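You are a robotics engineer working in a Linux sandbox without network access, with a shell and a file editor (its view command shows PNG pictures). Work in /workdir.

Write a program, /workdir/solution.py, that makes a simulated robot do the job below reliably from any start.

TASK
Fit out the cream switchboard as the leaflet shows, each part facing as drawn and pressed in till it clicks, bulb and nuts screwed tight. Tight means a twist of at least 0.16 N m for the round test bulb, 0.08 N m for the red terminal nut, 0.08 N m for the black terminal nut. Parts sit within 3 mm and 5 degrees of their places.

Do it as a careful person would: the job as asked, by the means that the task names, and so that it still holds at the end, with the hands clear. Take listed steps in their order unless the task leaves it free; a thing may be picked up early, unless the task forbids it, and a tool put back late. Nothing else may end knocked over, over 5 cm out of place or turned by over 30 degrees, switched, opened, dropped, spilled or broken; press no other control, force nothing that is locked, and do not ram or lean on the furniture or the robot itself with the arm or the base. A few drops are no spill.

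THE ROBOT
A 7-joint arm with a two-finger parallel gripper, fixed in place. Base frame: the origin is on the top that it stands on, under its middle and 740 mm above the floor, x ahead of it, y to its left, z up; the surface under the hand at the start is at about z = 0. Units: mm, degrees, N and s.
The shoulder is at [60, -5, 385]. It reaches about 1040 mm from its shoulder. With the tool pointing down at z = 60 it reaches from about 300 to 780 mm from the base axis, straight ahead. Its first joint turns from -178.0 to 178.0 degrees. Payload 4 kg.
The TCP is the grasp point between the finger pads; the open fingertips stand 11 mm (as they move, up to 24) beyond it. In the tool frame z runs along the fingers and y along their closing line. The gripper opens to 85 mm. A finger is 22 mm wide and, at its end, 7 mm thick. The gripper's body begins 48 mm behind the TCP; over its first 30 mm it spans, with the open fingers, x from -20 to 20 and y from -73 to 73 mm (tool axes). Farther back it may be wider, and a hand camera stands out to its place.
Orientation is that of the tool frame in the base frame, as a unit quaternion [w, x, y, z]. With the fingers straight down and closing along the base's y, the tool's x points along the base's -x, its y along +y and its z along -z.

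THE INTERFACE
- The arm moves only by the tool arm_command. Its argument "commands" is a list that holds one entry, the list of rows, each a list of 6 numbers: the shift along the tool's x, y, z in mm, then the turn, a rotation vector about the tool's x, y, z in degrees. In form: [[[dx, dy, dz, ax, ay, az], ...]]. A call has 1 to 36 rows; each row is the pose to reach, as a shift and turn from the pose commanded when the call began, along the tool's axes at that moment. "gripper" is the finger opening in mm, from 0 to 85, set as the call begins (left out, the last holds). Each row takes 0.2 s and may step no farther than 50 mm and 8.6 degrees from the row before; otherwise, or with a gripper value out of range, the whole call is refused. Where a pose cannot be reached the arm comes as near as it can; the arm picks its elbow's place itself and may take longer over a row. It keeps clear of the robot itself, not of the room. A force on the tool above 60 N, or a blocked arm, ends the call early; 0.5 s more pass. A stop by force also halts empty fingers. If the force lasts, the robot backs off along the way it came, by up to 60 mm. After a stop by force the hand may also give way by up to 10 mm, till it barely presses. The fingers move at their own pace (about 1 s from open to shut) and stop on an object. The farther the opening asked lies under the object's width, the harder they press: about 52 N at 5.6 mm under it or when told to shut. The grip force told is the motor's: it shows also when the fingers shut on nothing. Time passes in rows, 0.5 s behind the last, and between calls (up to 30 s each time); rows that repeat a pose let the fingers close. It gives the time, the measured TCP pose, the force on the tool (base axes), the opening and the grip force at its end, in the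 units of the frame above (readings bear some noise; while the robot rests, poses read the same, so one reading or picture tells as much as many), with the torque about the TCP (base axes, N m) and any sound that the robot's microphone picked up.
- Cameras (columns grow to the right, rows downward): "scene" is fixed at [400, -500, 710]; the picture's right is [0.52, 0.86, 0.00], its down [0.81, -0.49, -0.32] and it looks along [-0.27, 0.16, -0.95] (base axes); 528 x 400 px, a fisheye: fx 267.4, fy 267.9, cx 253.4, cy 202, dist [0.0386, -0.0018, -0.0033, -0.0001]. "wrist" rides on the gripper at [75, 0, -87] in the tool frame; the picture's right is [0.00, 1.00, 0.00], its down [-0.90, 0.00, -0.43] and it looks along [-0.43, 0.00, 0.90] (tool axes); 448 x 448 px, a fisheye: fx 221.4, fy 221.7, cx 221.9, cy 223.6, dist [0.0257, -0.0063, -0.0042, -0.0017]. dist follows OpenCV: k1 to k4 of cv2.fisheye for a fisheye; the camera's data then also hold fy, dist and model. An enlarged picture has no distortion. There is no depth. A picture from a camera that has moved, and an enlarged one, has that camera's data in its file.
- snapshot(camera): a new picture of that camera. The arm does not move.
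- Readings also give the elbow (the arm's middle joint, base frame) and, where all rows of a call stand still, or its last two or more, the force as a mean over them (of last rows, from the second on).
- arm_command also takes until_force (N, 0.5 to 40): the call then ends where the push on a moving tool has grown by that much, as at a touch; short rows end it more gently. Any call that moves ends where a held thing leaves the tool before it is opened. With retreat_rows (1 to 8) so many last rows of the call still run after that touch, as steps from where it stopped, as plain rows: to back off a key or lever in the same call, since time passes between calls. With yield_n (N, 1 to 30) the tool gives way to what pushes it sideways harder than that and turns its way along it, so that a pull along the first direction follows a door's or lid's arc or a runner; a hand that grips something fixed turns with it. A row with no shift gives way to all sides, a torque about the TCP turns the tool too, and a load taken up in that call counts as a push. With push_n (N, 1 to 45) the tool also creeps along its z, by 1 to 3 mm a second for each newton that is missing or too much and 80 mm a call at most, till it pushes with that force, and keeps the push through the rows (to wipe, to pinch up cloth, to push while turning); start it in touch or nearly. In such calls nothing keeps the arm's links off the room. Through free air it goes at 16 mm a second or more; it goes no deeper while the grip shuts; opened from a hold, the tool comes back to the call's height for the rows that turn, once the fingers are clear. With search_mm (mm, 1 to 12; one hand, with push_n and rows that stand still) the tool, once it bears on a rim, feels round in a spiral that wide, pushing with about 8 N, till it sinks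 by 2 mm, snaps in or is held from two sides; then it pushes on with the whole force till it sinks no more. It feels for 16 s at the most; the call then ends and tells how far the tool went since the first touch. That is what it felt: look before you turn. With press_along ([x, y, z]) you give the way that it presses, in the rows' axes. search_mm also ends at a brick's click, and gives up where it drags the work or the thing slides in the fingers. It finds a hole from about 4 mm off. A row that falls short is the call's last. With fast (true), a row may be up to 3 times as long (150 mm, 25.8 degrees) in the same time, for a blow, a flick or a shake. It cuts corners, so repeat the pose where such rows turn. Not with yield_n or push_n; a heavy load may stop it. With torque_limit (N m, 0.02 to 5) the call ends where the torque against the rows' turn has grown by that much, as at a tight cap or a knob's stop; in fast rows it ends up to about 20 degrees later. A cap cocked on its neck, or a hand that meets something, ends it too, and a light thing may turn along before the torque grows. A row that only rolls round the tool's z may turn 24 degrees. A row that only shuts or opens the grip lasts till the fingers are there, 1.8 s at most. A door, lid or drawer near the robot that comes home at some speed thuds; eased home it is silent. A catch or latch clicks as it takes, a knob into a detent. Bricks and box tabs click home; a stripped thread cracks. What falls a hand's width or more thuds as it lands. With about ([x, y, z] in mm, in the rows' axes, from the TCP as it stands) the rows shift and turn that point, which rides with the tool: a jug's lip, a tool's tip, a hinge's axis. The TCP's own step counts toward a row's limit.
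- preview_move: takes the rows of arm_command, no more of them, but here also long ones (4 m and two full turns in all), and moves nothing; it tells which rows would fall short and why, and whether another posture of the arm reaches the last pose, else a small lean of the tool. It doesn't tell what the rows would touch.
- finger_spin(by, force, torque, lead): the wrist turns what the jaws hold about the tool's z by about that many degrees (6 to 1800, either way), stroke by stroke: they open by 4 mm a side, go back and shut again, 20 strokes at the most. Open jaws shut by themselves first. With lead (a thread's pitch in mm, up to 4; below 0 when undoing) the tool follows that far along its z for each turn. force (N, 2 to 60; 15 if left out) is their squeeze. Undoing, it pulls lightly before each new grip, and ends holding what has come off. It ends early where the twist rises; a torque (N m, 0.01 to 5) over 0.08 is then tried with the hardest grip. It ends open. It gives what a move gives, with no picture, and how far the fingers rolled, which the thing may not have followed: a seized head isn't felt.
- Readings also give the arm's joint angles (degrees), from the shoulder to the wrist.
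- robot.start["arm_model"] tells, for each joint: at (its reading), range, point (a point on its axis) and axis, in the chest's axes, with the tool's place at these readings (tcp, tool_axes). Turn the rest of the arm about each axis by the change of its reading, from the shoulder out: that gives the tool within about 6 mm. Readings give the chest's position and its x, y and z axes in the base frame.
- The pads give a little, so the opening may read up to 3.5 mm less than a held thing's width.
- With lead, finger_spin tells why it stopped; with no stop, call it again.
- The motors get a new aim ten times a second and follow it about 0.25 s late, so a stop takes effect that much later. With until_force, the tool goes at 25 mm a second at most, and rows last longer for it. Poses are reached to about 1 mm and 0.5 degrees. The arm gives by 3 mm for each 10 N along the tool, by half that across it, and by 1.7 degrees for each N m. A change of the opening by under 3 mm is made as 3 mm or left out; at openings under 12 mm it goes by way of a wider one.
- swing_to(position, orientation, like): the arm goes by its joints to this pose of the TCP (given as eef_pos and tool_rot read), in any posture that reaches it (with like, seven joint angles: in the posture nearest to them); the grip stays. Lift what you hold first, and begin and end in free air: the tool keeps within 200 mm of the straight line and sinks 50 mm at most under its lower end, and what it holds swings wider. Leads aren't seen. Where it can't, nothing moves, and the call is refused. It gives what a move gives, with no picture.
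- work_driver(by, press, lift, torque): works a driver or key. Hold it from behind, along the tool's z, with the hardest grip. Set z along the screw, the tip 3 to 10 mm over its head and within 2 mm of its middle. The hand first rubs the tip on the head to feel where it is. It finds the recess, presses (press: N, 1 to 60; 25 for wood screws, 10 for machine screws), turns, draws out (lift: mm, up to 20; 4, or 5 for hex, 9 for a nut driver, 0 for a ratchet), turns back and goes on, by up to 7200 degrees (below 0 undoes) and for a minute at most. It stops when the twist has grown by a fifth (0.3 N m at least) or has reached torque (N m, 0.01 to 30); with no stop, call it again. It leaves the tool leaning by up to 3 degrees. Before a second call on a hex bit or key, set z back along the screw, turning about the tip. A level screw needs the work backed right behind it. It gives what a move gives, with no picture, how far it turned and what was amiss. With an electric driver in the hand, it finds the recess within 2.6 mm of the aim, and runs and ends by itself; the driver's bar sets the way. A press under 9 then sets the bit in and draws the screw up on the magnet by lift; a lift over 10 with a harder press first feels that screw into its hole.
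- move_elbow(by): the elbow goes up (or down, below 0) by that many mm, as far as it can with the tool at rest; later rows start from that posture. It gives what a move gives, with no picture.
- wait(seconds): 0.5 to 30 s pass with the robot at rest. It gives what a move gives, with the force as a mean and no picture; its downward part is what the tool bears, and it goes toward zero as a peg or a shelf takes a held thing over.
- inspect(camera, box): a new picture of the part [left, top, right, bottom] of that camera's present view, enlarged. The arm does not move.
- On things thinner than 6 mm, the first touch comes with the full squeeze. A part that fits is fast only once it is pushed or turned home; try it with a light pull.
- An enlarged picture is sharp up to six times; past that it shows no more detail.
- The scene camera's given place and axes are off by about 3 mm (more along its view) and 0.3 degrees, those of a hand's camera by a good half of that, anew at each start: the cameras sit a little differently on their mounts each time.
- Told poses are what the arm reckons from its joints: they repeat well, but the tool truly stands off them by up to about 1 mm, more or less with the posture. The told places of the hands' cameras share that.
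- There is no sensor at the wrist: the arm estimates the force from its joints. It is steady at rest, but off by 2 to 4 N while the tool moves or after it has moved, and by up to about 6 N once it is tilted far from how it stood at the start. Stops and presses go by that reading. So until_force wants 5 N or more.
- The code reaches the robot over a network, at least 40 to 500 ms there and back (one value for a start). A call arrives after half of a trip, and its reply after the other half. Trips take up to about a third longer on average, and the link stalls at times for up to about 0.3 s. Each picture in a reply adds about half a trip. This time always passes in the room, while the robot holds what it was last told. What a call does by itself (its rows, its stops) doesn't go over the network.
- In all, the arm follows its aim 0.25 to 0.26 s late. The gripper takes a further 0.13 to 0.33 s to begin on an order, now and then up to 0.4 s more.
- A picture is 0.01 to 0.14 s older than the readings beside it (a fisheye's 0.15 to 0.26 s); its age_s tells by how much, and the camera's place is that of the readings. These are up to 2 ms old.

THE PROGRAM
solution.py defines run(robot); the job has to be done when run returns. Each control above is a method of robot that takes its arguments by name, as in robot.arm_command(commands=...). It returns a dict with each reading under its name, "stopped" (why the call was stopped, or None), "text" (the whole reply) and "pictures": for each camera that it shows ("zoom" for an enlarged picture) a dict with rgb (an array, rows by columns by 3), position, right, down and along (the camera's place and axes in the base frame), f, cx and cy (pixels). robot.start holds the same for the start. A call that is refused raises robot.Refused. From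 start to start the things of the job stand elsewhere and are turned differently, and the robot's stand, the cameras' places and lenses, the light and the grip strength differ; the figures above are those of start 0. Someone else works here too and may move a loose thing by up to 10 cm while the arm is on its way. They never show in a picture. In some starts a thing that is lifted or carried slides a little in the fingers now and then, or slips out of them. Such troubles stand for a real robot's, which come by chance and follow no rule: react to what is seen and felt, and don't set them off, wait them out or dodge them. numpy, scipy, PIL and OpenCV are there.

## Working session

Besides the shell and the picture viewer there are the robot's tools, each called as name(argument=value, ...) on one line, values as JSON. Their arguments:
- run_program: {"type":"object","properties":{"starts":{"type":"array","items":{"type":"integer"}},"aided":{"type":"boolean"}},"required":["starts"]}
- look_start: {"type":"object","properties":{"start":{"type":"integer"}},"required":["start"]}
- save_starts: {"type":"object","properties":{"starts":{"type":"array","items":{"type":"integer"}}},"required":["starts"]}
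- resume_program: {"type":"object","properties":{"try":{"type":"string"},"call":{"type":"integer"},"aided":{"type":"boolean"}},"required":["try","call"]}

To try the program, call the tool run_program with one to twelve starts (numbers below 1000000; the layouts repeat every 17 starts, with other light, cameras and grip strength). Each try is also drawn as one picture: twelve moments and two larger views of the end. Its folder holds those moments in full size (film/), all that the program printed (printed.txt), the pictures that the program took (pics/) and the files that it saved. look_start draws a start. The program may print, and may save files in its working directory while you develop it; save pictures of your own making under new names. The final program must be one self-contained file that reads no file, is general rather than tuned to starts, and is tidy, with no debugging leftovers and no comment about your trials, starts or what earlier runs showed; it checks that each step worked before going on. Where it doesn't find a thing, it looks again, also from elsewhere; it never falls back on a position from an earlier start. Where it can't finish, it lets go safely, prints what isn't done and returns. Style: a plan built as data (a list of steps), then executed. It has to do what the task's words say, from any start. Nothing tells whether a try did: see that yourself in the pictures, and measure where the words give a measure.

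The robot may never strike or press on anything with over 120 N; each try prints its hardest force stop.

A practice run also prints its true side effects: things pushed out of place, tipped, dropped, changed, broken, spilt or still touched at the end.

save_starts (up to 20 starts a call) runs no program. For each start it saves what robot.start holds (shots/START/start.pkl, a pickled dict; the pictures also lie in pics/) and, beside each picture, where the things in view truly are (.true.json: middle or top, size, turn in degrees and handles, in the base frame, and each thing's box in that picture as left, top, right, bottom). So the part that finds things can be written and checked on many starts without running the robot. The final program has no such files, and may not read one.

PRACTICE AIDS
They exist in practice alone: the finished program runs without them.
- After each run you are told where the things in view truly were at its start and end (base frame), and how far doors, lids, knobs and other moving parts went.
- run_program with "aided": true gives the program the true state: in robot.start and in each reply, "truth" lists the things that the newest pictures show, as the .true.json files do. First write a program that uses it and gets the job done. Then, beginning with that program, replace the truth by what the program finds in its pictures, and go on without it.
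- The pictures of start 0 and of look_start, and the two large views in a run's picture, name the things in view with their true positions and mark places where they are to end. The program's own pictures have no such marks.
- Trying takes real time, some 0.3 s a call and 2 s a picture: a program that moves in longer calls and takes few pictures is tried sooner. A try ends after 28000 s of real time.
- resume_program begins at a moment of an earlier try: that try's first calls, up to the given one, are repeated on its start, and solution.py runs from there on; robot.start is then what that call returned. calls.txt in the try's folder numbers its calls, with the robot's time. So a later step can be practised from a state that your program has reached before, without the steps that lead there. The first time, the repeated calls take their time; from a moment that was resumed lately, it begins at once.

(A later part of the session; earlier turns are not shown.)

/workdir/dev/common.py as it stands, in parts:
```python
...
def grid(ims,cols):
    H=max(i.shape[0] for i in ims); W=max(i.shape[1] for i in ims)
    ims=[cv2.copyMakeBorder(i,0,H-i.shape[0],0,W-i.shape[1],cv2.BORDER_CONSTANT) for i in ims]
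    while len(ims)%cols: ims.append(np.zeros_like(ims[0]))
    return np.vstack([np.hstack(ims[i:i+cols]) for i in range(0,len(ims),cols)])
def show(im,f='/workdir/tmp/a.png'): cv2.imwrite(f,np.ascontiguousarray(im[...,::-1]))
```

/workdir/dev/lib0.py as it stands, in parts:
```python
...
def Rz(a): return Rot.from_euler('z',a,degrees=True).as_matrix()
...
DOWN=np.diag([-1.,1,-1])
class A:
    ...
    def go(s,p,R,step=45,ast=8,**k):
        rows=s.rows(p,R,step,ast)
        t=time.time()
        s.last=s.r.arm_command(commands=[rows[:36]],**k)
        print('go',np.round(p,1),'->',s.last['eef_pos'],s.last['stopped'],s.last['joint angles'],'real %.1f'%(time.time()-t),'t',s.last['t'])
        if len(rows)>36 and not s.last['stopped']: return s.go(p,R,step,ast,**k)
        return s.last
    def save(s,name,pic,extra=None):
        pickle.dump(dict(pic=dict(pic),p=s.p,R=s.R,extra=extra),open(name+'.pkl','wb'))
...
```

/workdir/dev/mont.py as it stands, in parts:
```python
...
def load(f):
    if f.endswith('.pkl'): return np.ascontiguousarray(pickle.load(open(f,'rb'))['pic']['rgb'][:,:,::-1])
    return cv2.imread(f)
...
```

```bash
cd /workdir && cat dev/bundle.py dev/fitboard.py dev/fitparts.py; cat shots/0/pics/*wrist.true.json | head -c 3000
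```

```text
"""dev: fit model dimensions / poses / mount to edges"""
from common import *
from scipy.optimize import least_squares
def topo(solids,T,v,spacing=5,blockers=()):
    eye=apply(inverse(T),v.eye); out=[]
    for k,s in enumerate(solids):
        uv=v.project(apply(T,s.points)); h=cv2.convexHull(uv.astype(np.float32),returnPoints=False)[:,0]; h2=np.roll(h,-1)
        L=np.linalg.norm(uv[h2]-uv[h],axis=1); c=np.r_[0,np.cumsum(L)]; at=np.arange(spacing/2,min(c[-1],20000),spacing)
        e=np.searchsorted(c,at,'right')-1; t=(at-c[e])/L[e]
        a,b=s.points[h[e]],s.points[h2[e]]; N=unit(np.cross(b-a,a-eye)); N*=np.sign(np.sum(N*(a-s.points.mean(0)),1))[:,None]
        P=a+t[:,None]*(b-a)+s.bevel*N; W=apply(T,P); p=v.project(W)
        tan=unit(uv[h2[e]]-uv[h[e]]); n=np.c_[tan[:,1],-tan[:,0]]; n*=np.sign(np.sum(n*(p-uv.mean(0)),1))[:,None]
        others=solids[:k]+solids[k+1:]; D=np.linalg.norm(P-eye,axis=1)
        ok=v.shows(p,6)&((cast(others,eye,P-eye)[0]-1)*D>-0.4)
        if len(blockers): ok&=cast(blockers,v.eye,W-v.eye)[0]>1
        beh=cast(others,eye,P+0.6*N-eye)[1]; ok&=np.array([j<0 or others[j].paint!=s.paint for j in beh],bool)
        out.append((h[e][ok],h2[e][ok],t[ok],N[ok],p[ok],n[ok]))
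    return out
def pts(solids,tp): return np.concatenate([s.points[i]+t[:,None]*(s.points[j]-s.points[i])+s.bevel*N for s,(i,j,t,N,_,_) in zip(solids,tp)])
def measure(v,p,n,reach):
    s=np.arange(-reach-2,reach+2.01,0.5); tan=np.c_[-n[:,1],n[:,0]]
    prof=np.mean([sample(v.smooth,(p+k*tan)[:,None]+s[None,:,None]*n[:,None]) for k in (-1.5,0,1.5)],0)
    g=np.linalg.norm(prof[:,4:]-prof[:,:-4],axis=2); s=s[2:-2]
    pk=(g>=np.roll(g,1,1))&(g>np.roll(g,-1,1)); pk[:,[0,-1]]=False
    k=np.argmax(g*pk*np.exp(-0.5*(s/(reach*0.6))**2),1).clip(1,len(s)-2); r=np.arange(len(p))
    a,b,c=g[r,k-1],g[r,k],g[r,k+1]; off=s[k]+0.25*(a-c)/np.minimum(a-2*b+c,-1e-6)
    return off.clip(-reach,reach),(b/(b+15))*pk[r,k]*(b>5)
def bundle(make,P,free,items,dofs,reaches=(8,5,3,2),blockers=(),mount=None,freemount=False,verbose=True):
    """items: list of [T, views]; dofs: indices of twist; mount: twist in camera frame"""
    P=dict(P); mount=np.zeros(6) if mount is None else mount.copy()
    for T,vs in items:
        for v in vs:
            if not hasattr(v,'told'): v.told=v.pose.copy()
    def setm(m):
        M=shift(*m[:3])@turn(m[3:])
        for T,vs in items:
            for v in vs: v.pose=v.told@M
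    for reach in reaches:
        setm(mount); S=make(P); obs=[]
        for ii,(T,vs) in enumerate(items):
            for v in vs:
                tp=topo(S,T,v,blockers=blockers); p=np.concatenate([t[4] for t in tp]); n=np.concatenate([t[5] for t in tp])
                if len(p)<3: continue
                off,w=measure(v,p,n,reach); obs.append((ii,v,tp,p+off[:,None]*n,n,w))
        nf,nd=len(free),len(dofs)
        def unpack(x):
            Q=dict(P); 
            for k,d in zip(free,x): Q[k]=P[k]+d
            Ts=[]
            for ii,(T,_) in enumerate(items):
                tw=np.zeros(6); tw[dofs]=x[nf+ii*nd:nf+ii*nd+nd]; Ts.append(moved(T,tw,T[:3,3]))
            return Q,Ts,mount+(x[-6:] if freemount else 0)
        cache={}
        def res(x,split=False):
            Q,Ts,m=unpack(x); key=tuple(x[:nf])
            if key not in cache: cache[key]=make(Q)
            S2=cache[key]; setm(m)
            r=[w*np.sum((v.project(apply(Ts[ii],pts(S2,tp)))-p)*n,1) for ii,v,tp,p,n,w in obs]
            return r if split else np.concatenate(r+[x*0.3])
        x=least_squares(res,np.zeros(nf+nd*len(items)+6*freemount),loss='cauchy',f_scale=reach/5,max_nfev=12,x_scale=1.0,diff_step=None).x
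        r=res(x,True); P,Ts,mount=unpack(x)
        for it,T in zip(items,Ts): it[0]=T
    setm(mount)
    if verbose: print({k:round(float(P[k]),2) for k in free},'med',np.round([np.median(np.abs(a)) for a in r],2))
    return P,mount
def overlay(solids,T,v,scale=1.0,blockers=()):
    im=cv2.resize(v.rgb.astype(np.uint8),None,fx=scale,fy=scale,interpolation=cv2.INTER_CUBIC)
    for t in topo(solids,T,v,4,blockers):
        for p in t[4]:
            q=np.round((p+0.5)*scale-0.5).astype(int); im[q[1],q[0]]=(0,255,0)
    return im
from bundle import *
P=dict(W=326,L=193.5,H=40,yf=-55,yb=40.6,x0=-124.6,x1=-72.8,x2=-28.1,x3=12.8,x4=51.6,x5=90.4,x6=129.3,w0=32,w1=26.5,w2=19.3,l=47,b0=-73.5,b1=-6.2,b2=59,b3=124.3,s=45,s0=45,tx=-137.7,t0=16.6,t1=67.6,ts=16)
def make(P):
    H=P['H']; S=[block('cream',P['W'],P['L'],H-0.02,H)]
    for i in range(7): S.append(block('black',P['w%d'%min(i,2)],P['l'],H,H+0.02,at=(P['x%d'%i],P['yf'])))
    for i in range(4): s=P['s0' if i==0 else 's']; S.append(block('black',s,s,H,H+0.02,at=(P['b%d'%i],P['yb'])))
    for i in range(2): S.append(block('black',P['ts'],P['ts'],H,H+0.02,at=(P['tx'],P['t%d'%i])))
    return S
vs=[loadview(f) for f in sorted(glob.glob('../runs/007_start0/b_*.pkl')+glob.glob('../runs/004_start0/board[0-9].pkl'))]
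items=[[shift(269,148.5,0)@turn(Z,-90),vs]]
P,m=bundle(make,P,['H'],items,[0,1,5],reaches=(12,8,5),freemount=True)
P,m=bundle(make,P,list(P),items,[0,1,5],reaches=(4,3),freemount=True,mount=m)
print(np.round(m,3),np.round(items[0][0],3))
# per view pose
for v in vs[:14]:
    it=[[items[0][0].copy(),[v]]]; bundle(make,P,[],it,[0,1,2,3,4,5],reaches=(4,2),mount=m,verbose=False); D=it[0][0]@inverse(items[0][0]); print(v.name,np.round(it[0][0][:3,3]-items[0][0][:3,3],2),np.round(rotvec(D),2))
pickle.dump((P,m,items[0][0]),open('board0.pkl','wb'))
from bundle import *
import bundle as B
_,m0,TB=pickle.load(open('board0.pkl','rb'))
def peg(paint,w,l,d,c=1.2,ch=2):
    return Solid(paint,[[sx*(w/2-k),sy*(l/2-k),z] for k,z in ((0,0),(0,-d+ch),(c,-d)) for sx in(-1,1) for sy in (-1,1)])
def screw(P,x,y,z): return lathe('steel',[(P.get('sd',4.4),z),(2.5,z+0.6)],(x,y),12)
def dome(paint,d,zc,h,z0,n=6,sides=24):
    a=np.linspace(np.arcsin(np.clip((z0-zc)/h,-1,1)),np.pi/2*0.98,n); return lathe(paint,list(zip(d*np.cos(a),zc+h*np.sin(a))),sides=sides)
M={}
M['socket']=(dict(W=50,H=16,bw=42,d=14,ey=12.5,ed=7.8,lx=9.5,ly=-9.5,ld=5.9,sx=19,sy=12),lambda P:[block('white',P['W'],P['W'],0,P['H']),peg('grey',P['bw'],P['bw'],P['d']),rod('hole',P['ed'],P['H'],P['H']+.02,(0,P['ey']))]+[rod('hole',P['ld'],P['H'],P['H']+.02,(s*P['lx'],P['ly'])) for s in(-1,1)]+[screw(P,s*P['sx'],P['sy'],P['H']) for s in(-1,1)])
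M['reg']=(dict(W=50,H=11,b=2,bw=42,d=14,sw=26,sl=5,sy=-20,rd=5,rh=23),lambda P:[block('white',P['W'],P['W'],0,P['H'],P['b']),peg('grey',P['bw'],P['bw'],P['d']),block('blue',P['sw'],P['sl'],P['H'],P['H']+.2,at=(0,P['sy'])),rod('steel',P['rd'],P['H'],P['rh'])])
M['holder']=(dict(W=50,H=9,b=2,bw=42,d=14,od=39,td=35,th=29,ch=2,id=29,sx=19.5),lambda P:[block('brown',P['W'],P['W'],0,P['H'],P['b']),peg('grey',P['bw'],P['bw'],P['d']),lathe('brown2',[(P['od'],P['H']),(P['od'],P['th']-P['ch']),(P['td'],P['th'])]),rod('brass',P['id'],P['th'],P['th']+.02)]+[screw(P,s*P['sx'],t*P['sx'],P['H']) for s in(-1,1) for t in (-1,1)])
def rocker(P,paint,mark):
    T=shift(0,0,P['rz'])@turn(X,P['ra'])
    return [block(paint,P['rw'],P['rl'],-6,0,P['rb']).placed(T),block(mark,P['mw'],P['ml'],0,0.1,at=(0,P['my'])).placed(T)]
def plate(P,paint,body='grey'): return [block(paint,P['W'],P['L'],0,P['H'],P['b']),peg(body,P['bw'],P['bl'],P['d'])]+[screw(P,0,s*P['sy'],P['H']) for s in(-1,1)]
M['main']=(dict(W=36,L=54,H=11,b=2,bw=30,bl=44,d=14,sy=22,rz=15,ra=7,rw=28,rl=30,rb=1.5,mw=24,ml=6,my=9),lambda P:plate(P,'black')+rocker(P,'red','white'))
M['piano']=(dict(W=23,L=54,H=11,b=2,bw=17,bl=44,d=14,sy=22,rz=15,ra=7,rw=15,rl=30,rb=1.5,mw=11,ml=6,my=9),lambda P:plate(P,'white')+rocker(P,'white','red'))
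M['pilot']=(dict(W=23,L=54,H=11,b=2,bw=17,bl=44,d=14,sy=22,dd=13.5,dz=12,dh=7),lambda P:plate(P,'black')+[dome('orange',P['dd'],P['dz'],P['dh'],P['H'])])
M['fuse']=(dict(W=30,L=58,H=14,b=0.3,bw=24,bl=44,d=14,sy=24,cw=15,cl=37),lambda P:plate(P,'white')+[block('hole',P['cw'],P['cl'],P['H'],P['H']+.02)])
M['term']=(dict(W=20,H=10,b=2,bw=14,d=14,sd=5,sh=22,c=1.2,ch=2),lambda P:[block('red',P['W'],P['W'],0,P['H'],P['b']),peg('grey',P['bw'],P['bw'],P['d'],P['c'],P['ch']),rod('brass',P['sd'],P['H'],P['sh'])])
M['carrier']=(dict(W=20,L=46,H=17,b=2.5,bw=14,bl=36,d=10,mw=9,ml=22,c=1.2,ch=2),lambda P:[block('white',P['W'],P['L'],0,P['H'],P['b']),peg('brass',P['bw'],P['bl'],P['d'],P['c'],P['ch']),block('blue',P['mw'],P['ml'],P['H'],P['H']+.1)])
M['lamp']=(dict(W=38,L=44,H=17,b=3,cy=0,dd=32,dz=18,dh=14,ed=7,el=13,ld=5,ll=13),lambda P:[block('white',P['W'],P['L'],0,P['H'],P['b'],at=(0,P['cy'])),dome('green',P['dd'],P['dz'],P['dh'],P['H']),lathe('brass',[(P['ed'],0),(P['ed'],1-P['el']),(P['ed']-2,-P['el'])],(0,12.5))]+[lathe('brass',[(P['ld'],0),(P['ld'],1-P['ll']),(P['ld']-2,-P['ll'])],(s*9.5,-9.5)) for s in(-1,1)])
M['bulb']=(dict(D=45,zc=28,nd=27,cd=26,cl=15,td=17,tl=19,c0=3),lambda P:[lathe('white',[(P['D']*np.cos(a),P['zc']+P['D']/2*np.sin(a)) for a in np.radians(np.linspace(-24,86,12))]+[(P['nd'],P['c0']+3)],sides=32),rod('white',P['nd'],0,P['c0']+3),lathe('steel',[(P['cd'],0),(P['cd'],-P['cl']),(P['td'],-P['tl'])])])
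M['knob']=(dict(D=24,H=17,td=22,ch=1,mw=1.8,ml=9,my=6),lambda P:[lathe('blue',[(P['D'],0),(P['D'],P['H']-P['ch']),(P['td'],P['H'])]),block('white',P['mw'],P['ml'],P['H'],P['H']+.1,at=(0,P['my']))])
M['nut']=(dict(D=18,H=19,td=16,ch=1),lambda P:[lathe('red',[(P['D'],0),(P['D'],P['H']-P['ch']),(P['td'],P['H'])])])
M['rack']=(dict(W=54,L=220,H=25,y0=-81,s0=30,l0=27,y1=-26,y2=18,s1=15,y3=73,d3=27),lambda P:[block('wood',P['W'],P['L'],P['H']-.02,P['H']),block('hole',P['s0'],P['l0'],P['H'],P['H']+.02,at=(0,P['y0'])),block('hole',P['s1'],P['s1'],P['H'],P['H']+.02,at=(0,P['y1'])),block('hole',P['s1'],P['s1'],P['H'],P['H']+.02,at=(0,P['y2'])),rod('hole',P['d3'],P['H'],P['H']+.02,(0,P['y3']))])
def up(x,y,a,z=14): return shift(x,y,z)@turn(Z,a)
def ly(x,y,a,z,mid,s=-1): return shift(x,y,z)@turn(Z,a)@turn(Y,90*s)@shift(0,0,-mid)
I=dict(socket=[(up(418,-5,-150),'white_socket'),(up(316,-193,-28),'black_socket')],reg=[(up(391,-324,-37),'fan_reg')],holder=[(up(127,333,-67),'bulb_holder')],main=[(up(433,176,74),'main_sw')],fuse=[(up(276,591,-38),'fuse_base')],
 piano=[(up(170,-121,-123),'piano_switch11|p11_'),(ly(348,-103,-119,11.5,1.5),'piano_switch9|p09_'),(ly(252,-111,29,11.5,1.5),'piano_switch10|p10_'),(ly(154,-218,95,11.5,1.5),'piano_switch12|p12_')],
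 pilot=[(ly(440,248,22,11.5,2.5),'pilot')],term=[(ly(421,619,-23,10,4),'red_terminal(0|.pkl)'),(ly(517,466,70,10,4),'black_terminal')],carrier=[(ly(201,428,-33,10,3.5),'carrier')],
 lamp=[(ly(234.5,343.5,116,19,8.5,-1),'green')],bulb=[(shift(290.3,457,22.5)@turn(Z,12)@turn(X,-80)@shift(0,0,-28),'bulb(_[LB]|.pkl)')],knob=[(up(414,-117,40,0),'knob')],nut=[(up(518,-183,0,0),'nut15|rnut'),(up(432,-191,0,0),'bnut')],rack=[(up(386,453,0,0),'rack')])
import re
F=glob.glob('../runs/007_start0/m_*.pkl')+glob.glob('../runs/00[45]_start0/p[0-9]*.pkl')
if __name__=='__main__':
  ims=[]
  for k in sys.argv[1:]:
    P,make=M[k]; items=[[T,[loadview(f) for f in sorted(F) if re.search(pat,f)]] for T,pat in I[k]]
    print(k,[len(i[1]) for i in items])
    bundle(make,P,[],items,[0,1,5] if k not in('bulb','lamp','term') else range(6),reaches=(14,8,5),mount=m0,verbose=False)
    if k=='rack': P,_=bundle(make,P,list(P),items,[0,1,5],reaches=(12,8),mount=m0,verbose=False)
    for it in range(3):
      for T,vs in items:
        for v in vs:
            one=[[T.copy(),[v]]]; bundle(make,P,[],one,[0,1,2],reaches=(5,3),mount=m0,verbose=False); d=one[0][0][:3,3]-T[:3,3]; r=unit(T[:3,3]-v.eye); d-=r*(d@r)
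            if np.linalg.norm(d)<2.5: v.told[:3,3]-=d
      P,_=bundle(make,P,list(P),items,list(range(6)) if k!='rack' else [0,1,5],reaches=((7,4),(4,),(2.5,))[it],mount=m0,verbose=it==2)
    for T,vs in items: print('  ',np.round(T[:3,3],1),np.round(T[2,:3],3))
    for T,vs in items[:2]:
        for v in vs[-(4//min(2,len(items))):]:
            c=v.project(T[:3,3]).astype(int).clip(150,298); ims.append(overlay(make(P),T,v)[c[1]-150:c[1]+150,c[0]-150:c[0]+150] if k!='rack' else cv2.resize(overlay(make(P),T,v),(300,300)))
  show(grid(ims,6))
{"time_s": 0.0, "things": [{"name": "red terminal", "centre": [421.0, 619.0, 10.0], "size": [20.0, 20.0, 36.0], "yaw": -23.0, "tilt": 90, "foot_top_z": [0.0, 20.0], "box": [392, 133, 407, 152]}, {"name": "black terminal", "centre": [517.0, 466.0, 10.0], "size": [20.0, 20.0, 36.0], "yaw": 70.0, "tilt": 90, "foot_top_z": [0.0, 20.0], "box": [336, 170, 352, 183]}, {"name": "bulb holder", "centre": [127.0, 333.0, 22.0], "size": [50.0, 50.0, 43.0], "yaw": -67.0, "tilt": 0, "foot_top_z": [0.0, 43.0], "box": [268, -26, 311, 7]}, {"name": "white socket", "centre": [418.0, -5.0, 15.0], "size": [50.0, 50.0, 30.0], "yaw": -150.0, "tilt": 0, "foot_top_z": [0.0, 30.0], "box": [92, 105, 133, 146]}, {"name": "black socket", "centre": [316.0, -193.0, 15.0], "size": [50.0, 50.0, 30.0], "yaw": -28.0, "tilt": 0, "foot_top_z": [0.0, 30.0], "box": [25, 73, 61, 118]}, {"name": "fan regulator", "centre": [391.0, -324.0, 19.0], "size": [50.0, 50.0, 37.0], "yaw": -37.0, "tilt": 0, "foot_top_z": [0.0, 37.0], "box": [1, 119, 25, 156]}, {"name": "main switch", "centre": [433.0, 176.0, 16.0], "size": [36.0, 54.0, 31.0], "yaw": 74.0, "tilt": 0, "foot_top_z": [0.0, 31.0], "box": [191, 110, 218, 144]}, {"name": "fuse base", "centre": [276.0, 591.0, 14.0], "size":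 [30.0, 58.0, 28.0], "yaw": -38.0, "tilt": 0, "foot_top_z": [0.0, 28.0], "box": [380, 58, 414, 99]}, {"name": "pilot lamp", "centre": [440.0, 248.0, 12.0], "size": [23.0, 54.0, 33.0], "yaw": 22.0, "tilt": 90, "foot_top_z": [0.0, 23.0], "box": [230, 121, 261, 143]}, {"name": "piano switch", "centre": [348.0, -103.0, 12.0], "size": [23.0, 54.0, 31.0], "yaw": -119.0, "tilt": 90, "foot_top_z": [0.0, 23.0], "box": [61, 85, 85, 117]}, {"name": "piano switch", "centre": [252.0, -111.0, 12.0], "size": [23.0, 54.0, 31.0], "yaw": 29.0, "tilt": 90, "foot_top_z": [0.0, 23.0], "box": [54, 44, 88, 77]}, {"name": "piano switch", "centre": [170.0, -121.0, 16.0], "size": [23.0, 54.0, 31.0], "yaw": -123.0, "tilt": 0, "foot_top_z": [0.0, 31.0], "box": [53, 11, 86, 47]}, {"name": "piano switch", "centre": [154.0, -218.0, 12.0], "size": [23.0, 54.0, 31.0], "yaw": 95.0, "tilt": 90, "foot_top_z": [0.0, 23.0], "box": [20, 18, 61, 61]}, {"name": "fuse carrier", "centre": [201.0, 428.0, 10.0], "size": [20.0, 46.0, 27.0], "yaw": -33.0, "tilt": 90, "foot_top_z": [0.0, 20.0], "box": [318, 14, 352, 43]}, {"name": "regulator knob", "centre": [414.0, -117.0, 9.0], "size": [25.0, 24.0, 17.0], "yaw": 40.0, "tilt": 0, "foot_top_z": [0.0, 17.0], "box": [63, 124, 79, 139]}, {"name": "red terminal nut", "centre": [518.0, -183.0, 10.0], "size": [19.0, 18.0, 19.0], "yaw": 167.0, "tilt": 0, "foot_top_z": [0.0, 19.0], "box": [51, 175, 62, 185]}]}
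```

```bash
cd /workdir/dev && cat mosaic.py && export OMP_NUM_THREADS=1 OPENBLAS_NUM_THREADS=1 && python3 mosaic.py 1 1.0 ../runs/008_start0; ls ../tmp; cat ../runs/007_start0/printed.txt | tail -5; ls ../runs/007_start0 | head -50
```

```text
from common import *
def mosaic(run,ppm=0.7):
    an,c=pickle.load(open(run+'/board.pk','rb')); T=shift(*c,0)@turn(Z,an); vs=[loadview(f) for f in sorted(glob.glob(run+'/t?_?.pkl'))]
    out=None; best=None
    for v in vs:
        im=ortho(v,T,(660,430),ppm); m=(im.sum(2)>0).astype(np.uint8); d=cv2.distanceTransform(m,cv2.DIST_L2,3)
        if out is None: out,best=im,d
        else: k=d>best; out[k]=im[k]; best=np.maximum(best,d)
    return out,vs
if __name__=='__main__':
    ims=[]
    for r in sys.argv[3:]:
        im,vs=mosaic(r,float(sys.argv[2])); cv2.putText(im,r.split('_')[-1],(5,20),0,0.6,(255,255,0),1); ims.append(im)
    print([round(v.f/560,1) for v in vs])
    show(grid(ims,int(sys.argv[1])))
[1.2, 1.3, 1.0, 1.0, 0.8, 1.1, 0.8, 0.9, 1.2, 1.5, 1.3, 1.6, 1.3, 1.4, 1.3, 1.5, 1.3, 1.2, 1.0, 1.0, 1.5, 1.3, 1.5, 1.3]
a.png
b.png
c.png
g0.png
g1.png
g2.png
g3.png
s0.png
w0.png
40.3
go [247.2 148.5 215.4] -> [247.2, 148.5, 215.4] None [32.5, 14.8, -0.4, 134.1, -6.6, 37.3, -27.6] real 0.5 t 163.2
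20.5
go [247.2 148.5 215.4] -> [247.2, 148.5, 215.4] None [32.5, 14.8, -0.4, 134.1, -6.6, 37.3, -27.6] real 0.5 t 166.5
0.0
b_B-90_55_0.pkl
b_B-90_55_1.pkl
b_B-90_90_0.pkl
b_B-90_90_1.pkl
b_B0_60_0.pkl
b_B0_60_1.pkl
b_B0_90_0.pkl
b_B0_90_1.pkl
b_B180_90_0.pkl
b_B180_90_1.pkl
b_B90_55_0.pkl
b_B90_55_1.pkl
b_B90_90_0.pkl
b_B90_90_1.pkl
calls.txt
f_B-90_55.pkl
f_B-90_90.pkl
f_B0_60.pkl
f_B0_90.pkl
f_B180_90.pkl
f_B90_55.pkl
f_B90_90.pkl
f_L-90_45.pkl
f_L0_50.pkl
f_L160_45.pkl
f_R-160_45.pkl
f_R-90_40.pkl
f_R0_45.pkl
f_R90_45.pkl
film
film.png
g_0.pkl
g_20.pkl
g_40.pkl
g_60.pkl
g_85.pkl
m_black_socket4_R-160_45.pkl
m_black_socket4_R-90_40.pkl
m_black_socket4_R0_45.pkl
m_black_socket4_R90_45.pkl
m_black_terminal1_L-90_45.pkl
m_black_terminal1_L160_45.pkl
m_bnut_R-160_45.pkl
m_bnut_R-90_40.pkl
m_bnut_R0_45.pkl
m_bnut_R90_45.pkl
m_bulb_L-90_45.pkl
m_bulb_L0_50.pkl
m_bulb_L160_45.pkl
m_bulb_holder2_L0_50.pkl
```

View /workdir/start0/pics/000_scene.png

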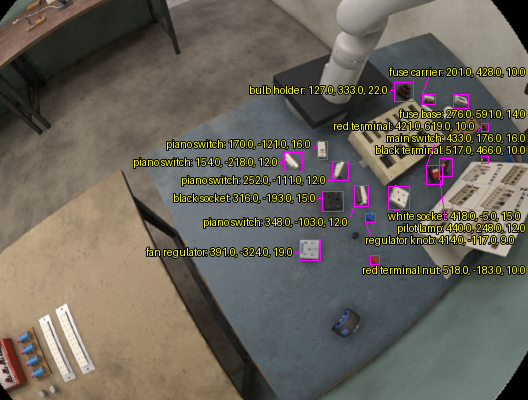

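View /workdir/tmp/a.png

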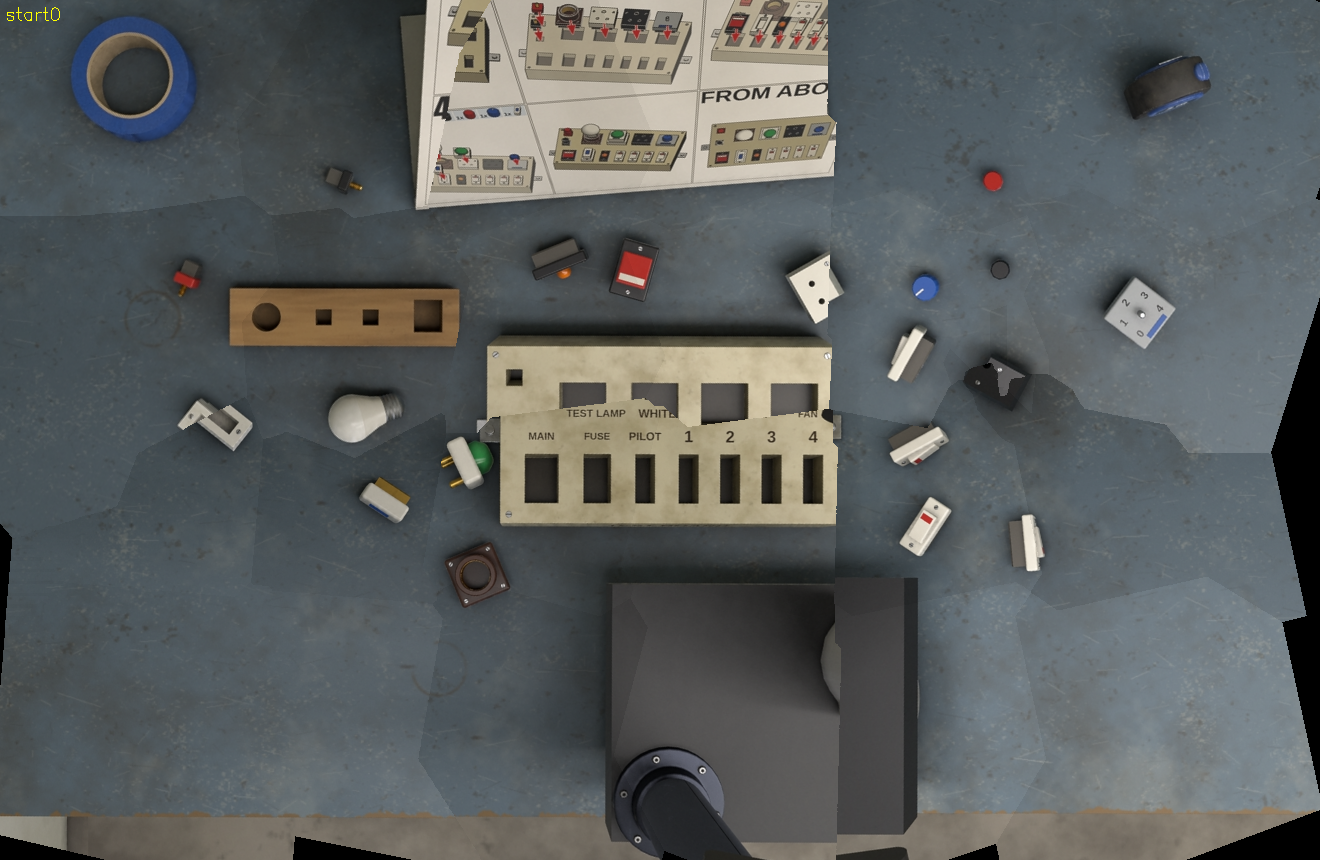

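```bash
cd /workdir && ls runs/003_start0 runs/004_start0 runs/005_start0 | head -120; ls tmp -la
```

```text
runs/003_start0:
board.pkl
calls.txt
film
film.png
leaf.pkl
pics
printed.txt
solution.py
z0.pkl
z1.pkl
z2.pkl
z3.pkl
z4.pkl
z5.pkl
z6.pkl

runs/004_start0:
board.pkl
board0.pkl
board1.pkl
board2.pkl
board3.pkl
board4.pkl
board5.pkl
boardf.pkl
calls.txt
film
film.png
leaf.pkl
leaf2.pkl
leaf3.pkl
leafz.pkl
leafz2.pkl
leafz3.pkl
p00_red_terminal.pkl
p01_black_terminal.pkl
p02_bulb_holder.pkl
p03_white_socket.pkl
p04_black_socket.pkl
p05_fan_regulator.pkl
p06_main_switch.pkl
p07_fuse_base.pkl
p08_pilot_lamp.pkl
p09_piano_switch.pkl
p10_piano_switch.pkl
p11_piano_switch.pkl
p12_piano_switch.pkl
pics
printed.txt
solution.py

runs/005_start0:
calls.txt
film
film.png
hand0.pkl
hand1.pkl
hand2.pkl
hand3.pkl
l2.pkl
l2a.pkl
l2b.pkl
l3.pkl
l3a.pkl
l4.pkl
l4a.pkl
l4b.pkl
l5.pkl
l6.pkl
l6a.pkl
l6b.pkl
p00_rnut.pkl
p01_bnut.pkl
p02_knob.pkl
p03_green.pkl
p04_carrier.pkl
p05_bulb.pkl
p06_rack.pkl
pics
printed.txt
solution.py
total 18824
drwxr-xr-x 2 agent agent    4096 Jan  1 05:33 .
drwxr-xr-x 9 agent agent    4096 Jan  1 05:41 ..
-rw-r--r-- 1 agent agent 1279646 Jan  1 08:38 a.png
-rw-r--r-- 1 agent agent 2040946 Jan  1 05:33 b.png
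-rw-r--r-- 1 agent agent 2244127 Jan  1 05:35 c.png
-rw-r--r-- 1 agent agent 2600776 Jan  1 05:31 g0.png
-rw-r--r-- 1 agent agent 2457740 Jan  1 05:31 g1.png
-rw-r--r-- 1 agent agent 2546756 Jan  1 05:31 g2.png
-rw-r--r-- 1 agent agent 2554069 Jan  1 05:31 g3.png
-rw-r--r-- 1 agent agent 1760904 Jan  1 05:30 s0.png
-rw-r--r-- 1 agent agent 1767047 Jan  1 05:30 w0.png
```

```bash
cd /workdir/dev && cat > /tmp/m.py <<'E'
import sys; sys.path.insert(0,'/workdir/dev')
from common import *
ims=[pickle.load(open('/workdir/runs/'+f+'.pkl','rb'))['pic']['rgb'] for f in ['004_start0/leaf2','005_start0/l2','005_start0/l3','005_start0/l4','005_start0/l5','005_start0/l6']]
show(grid([np.ascontiguousarray(i[::-1,::-1]) for i in ims],3))
E
python3 /tmp/m.py
```

```text
(no output)
```

View /workdir/tmp/a.png

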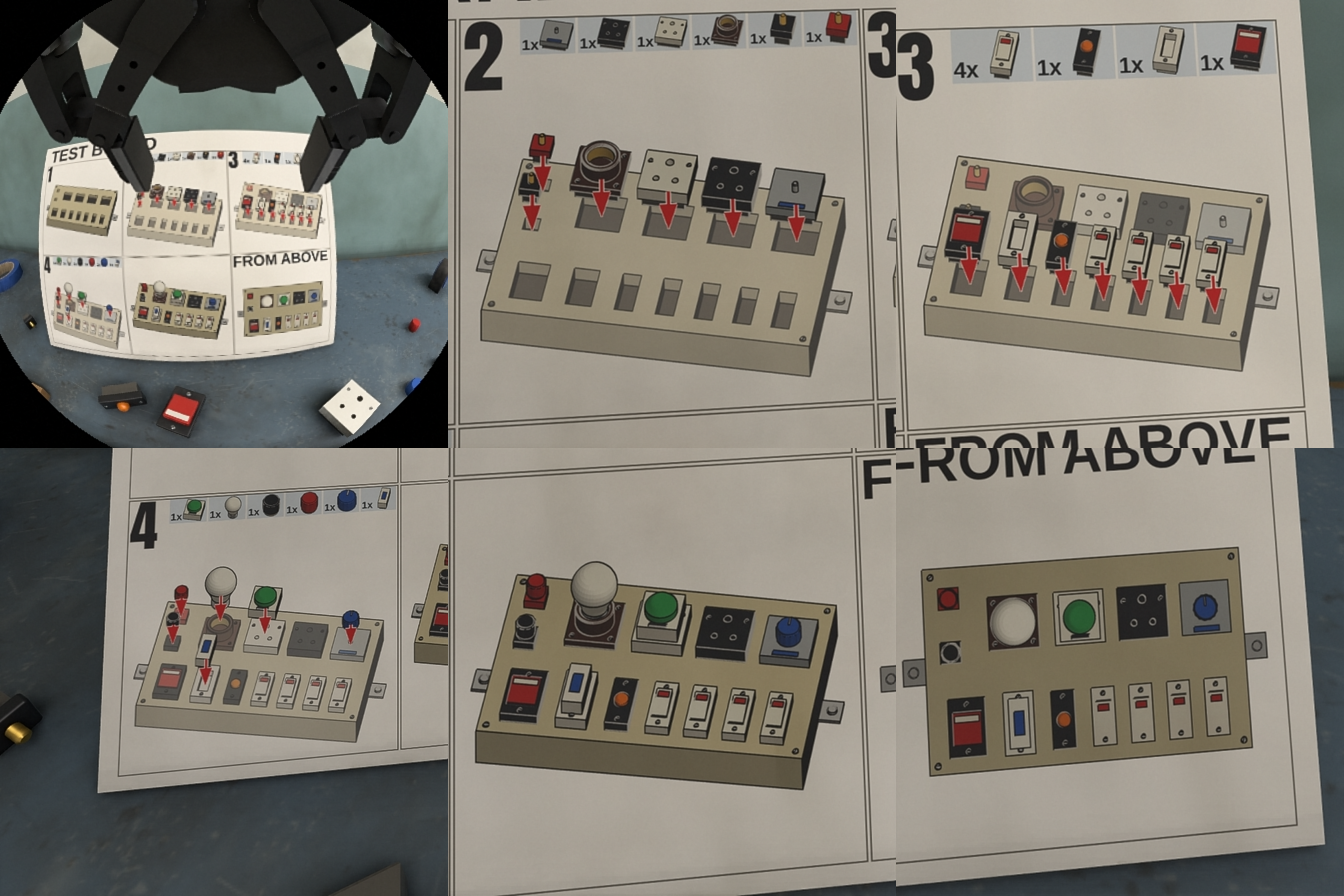

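```bash
cd /workdir && cat > dev/e7.py <<'E'
def tip(g): return 11+np.sqrt(57.5**2-(g/2-5.7)**2)-44
def say(tag,r):
    print(tag,r['eef_pos'],'F',r['wrist_force'],'T',r['torque'],'gap',r['finger_gap'],r['finger_force'],'t',r['t'],'|',r['stopped'],'|',{k:v for k,v in r.items() if k not in KEYS})
KEYS=('stopped','text','t','eef_pos','tool_rot','wrist_force','torque','finger_gap','finger_force','joint angles','elbow','pictures','truth','chest position','chest axes')
def still(a,n,**k):
    a.last=a.r.arm_command(commands=[[[0.]*6]*n],**k); return a.last
def run(robot):
    a=A(robot); a.init()
    import builtins
    R=Rz(-90)@DOWN
    a.swing([400,-20,200],Rz(-150)@DOWN); a.swing([450,-80,120],Rz(-150)@DOWN)
    for g in (85,50,23,0):
        say('grip',still(a,1,gripper=g))
        a.go([470,-70,45],Rz(-150)@DOWN); still(a,3)
        r=a.go([470,-70,0],Rz(-150)@DOWN,step=1.5,until_force=6); say('touch %d tip %.1f'%(g,tip(g)),r)
        r=a.last=robot.wait(seconds=1); say('  rest',r)
        a.go([470,-70,60],Rz(-150)@DOWN)
    R=Rz(-150)@DOWN
    a.go([418,-5,100],R,gripper=70); still(a,2); a.go([418,-5,37.2],R,step=20); still(a,2)
    r=still(a,1,gripper=40); say('grasp',r); print(r['text'])
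    r=still(a,3); say('held',r)
    a.go([418,-5,130],R); R=Rz(-90)@DOWN
    a.swing([310,155.4,140],R); a.go([310,155.4,95],R); say('above',still(a,3))
    a.save('above_f',robot.snapshot(camera='wrist')['pictures']['wrist']); a.zat('above',[310,155.4,60],50)
    r=a.go([310,155.4,60],R,step=1.5,until_force=8); say('in',r); print(r['text'])
    r=a.last=robot.wait(seconds=1); say('  rest',r)
    a.zat('in',[310,155.4,50],50)
    for n in (10,20,30,45):
        r=still(a,10,push_n=n); say('push %d'%n,r); print(r['text'])
    a.zat('pushed',[310,155.4,50],50)
    say('open',still(a,1,gripper=62))
    a.go([310,155.4,150],R); still(a,2)
    a.zat('end',[310,155.4,50],50)
E
cat dev/lib0.py dev/e7.py > solution.py
```

```text
(no output)
```

run_program(starts=[0], aided=true)

```text
start 0: the program ran to its end; ended at 83 s after 50 calls; force stops 0; side effects: none; picture: runs/010_start0/film.png
truly, at the start (base frame, mm): red terminal middle [421.0, 619.0, 10.0], turned -23.0 degrees; black terminal middle [517.0, 466.0, 10.0], turned 70.0 degrees; bulb holder middle [127.0, 333.0, 22.0], turned -67.0 degrees; white socket middle [418.0, -5.0, 15.0], turned -150.0 degrees; black socket middle [316.0, -193.0, 15.0], turned -28.0 degrees; fan regulator middle [391.0, -324.0, 19.0], turned -37.0 degrees; main switch middle [433.0, 176.0, 16.0], turned 74.0 degrees; fuse base middle [276.0, 591.0, 14.0], turned -38.0 degrees; pilot lamp middle [440.0, 248.0, 12.0], turned 22.0 degrees; piano switch middle [348.0, -103.0, 12.0], turned -119.0 degrees; piano switch middle [252.0, -111.0, 12.0], turned 29.0 degrees; piano switch middle [170.0, -121.0, 16.0], turned -123.0 degrees; piano switch middle [154.0, -218.0, 12.0], turned 95.0 degrees; fuse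 carrier middle [201.0, 428.0, 10.0], turned -33.0 degrees; regulator knob middle [414.0, -117.0, 9.0], turned 40.0 degrees; red terminal nut middle [518.0, -183.0, 10.0], turned 167.0 degrees
truly, at the end (base frame, mm): red terminal middle [421.0, 619.0, 10.0], turned -23.0 degrees; black terminal middle [517.0, 466.0, 10.0], turned 70.0 degrees; bulb holder middle [127.0, 333.0, 22.0], turned -67.0 degrees; white socket middle [310.0, 156.0, 46.0], turned -90.0 degrees; black socket middle [316.0, -193.0, 15.0], turned -28.0 degrees; fan regulator middle [391.0, -324.0, 19.0], turned -37.0 degrees; main switch middle [433.0, 176.0, 16.0], turned 74.0 degrees; pilot lamp middle [440.0, 248.0, 12.0], turned 22.0 degrees; piano switch middle [348.0, -103.0, 12.0], turned -119.0 degrees; piano switch middle [252.0, -111.0, 12.0], turned 29.0 degrees; piano switch middle [170.0, -121.0, 16.0], turned -123.0 degrees; piano switch middle [154.0, -218.0, 12.0], turned 95.0 degrees; fuse carrier middle [201.0, 428.0, 10.0], turned -33.0 degrees; regulator knob middle [414.0, -117.0, 9.0], turned 40.0 degrees; red terminal nut middle [518.0, -183.0, 10.0], turned 167.0 degrees; black terminal nut middle [432.0, -191.0, 10.0], turned 156.0 degrees
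9]
chest axes: [[1.0, 0.0, 0.0001], [0.0, 1.0, 0.0001], [-0.0001, -0.0001, 1.0]]
push 20 [309.5, 156.1, 69.8] F [2.9, 4.7, 18.7] T [-0.38, 0.18, -0.01] gap 50.2 46.2 t 73.2 | None | {'mean force': [2.56, 4.41, 19.17], "joints allow a turn about the tool's z of": [360.0, -200.0]}
t: 73.2
eef_pos: [309.5, 156.1, 69.8]
tool_rot: [0.003, 0.706, 0.708, 0.003]
wrist_force: [2.9, 4.7, 18.7]
mean force: [2.56, 4.41, 19.17]
torque: [-0.38, 0.18, -0.01]
finger_gap: 50.2
finger_force: 46.2
joint angles: [29.0, 43.0, -4.1, 135.8, 74.2, 3.1, -16.0]
elbow: [313.0, 134.2, 692.8]
joints allow a turn about the tool's z of: [360.0, -200.0]
chest position: [-0.1, 0.1, 384.9]
chest axes: [[1.0, 0.0, 0.0002], [0.0, 1.0, 0.0001], [-0.0002, -0.0001, 1.0]]
push 30 [309.9, 156.5, 68.9] F [3.6, 5.4, 30.2] T [-0.4, 0.31, -0.02] gap 50.2 46.5 t 75.8 | None | {'mean force': [3.2, 5.03, 29.28], "joints allow a turn about the tool's z of": [360.0, -290.0], 'heard': 'snap'}
t: 75.8
eef_pos: [309.9, 156.5, 68.9]
tool_rot: [0.002, 0.706, 0.708, 0.004]
wrist_force: [3.6, 5.4, 30.2]
mean force: [3.2, 5.03, 29.28]
torque: [-0.4, 0.31, -0.02]
finger_gap: 50.2
finger_force: 46.5
joint angles: [30.5, 43.1, -2.0, 136.0, 75.0, 1.6, -16.8]
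elbow: [310.1, 141.0, 692.2]
joints allow a turn about the tool's z of: [360.0, -290.0]
chest position: [-0.1, 0.1, 384.9]
chest axes: [[1.0, 0.0, 0.0003], [0.0, 1.0, 0.0001], [-0.0003, -0.0001, 1.0]]
heard: snap
push 45 [309.6, 156.5, 66.7] F [0.6, 4.7, 44.7] T [-0.38, 0.27, -0.09] gap 50.2 46.6 t 78.3 | None | {'mean force': [0.87, 4.53, 42.68], "joints allow a turn about the tool's z of": [320.0, -200.0]}
t: 78.3
eef_pos: [309.6, 156.5, 66.7]
tool_rot: [0.003, 0.707, 0.708, 0.007]
wrist_force: [0.6, 4.7, 44.7]
mean force: [0.87, 4.53, 42.68]
torque: [-0.38, 0.27, -0.09]
finger_gap: 50.2
finger_force: 46.6
joint angles: [34.1, 43.4, 2.8, 136.3, 75.2, -1.8, -17.1]
elbow: [303.0, 158.1, 690.1]
joints allow a turn about the tool's z of: [320.0, -200.0]
chest position: [-0.1, -0.0, 384.9]
chest axes: [[1.0, 0.0, 0.0004], [0.0, 1.0, 0.0002], [-0.0004, -0.0002, 1.0]]
zoom pushed (448, 448, 3) 492.1 221.9 110.9 real 0.7
open [309.5, 156.5, 66.6] F [0.5, 1.2, 0.5] T [-0.28, 0.03, 0.03] gap 61.6 0.1 t 80.4 | None | {'mean force': [1.08, 2.15, 1.15], "joints allow a turn about the tool's z of": [320.0, -200.0]}
go [310.  155.4 150. ] -> [310.9, 155.0, 137.2] None [4.8, 36.2, -36.5, 132.8, 51.6, 26.8, 5.4] real 0.5 t 82.2
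zoom end (448, 448, 3) 803.6 225.4 263.9 real 0.4
```

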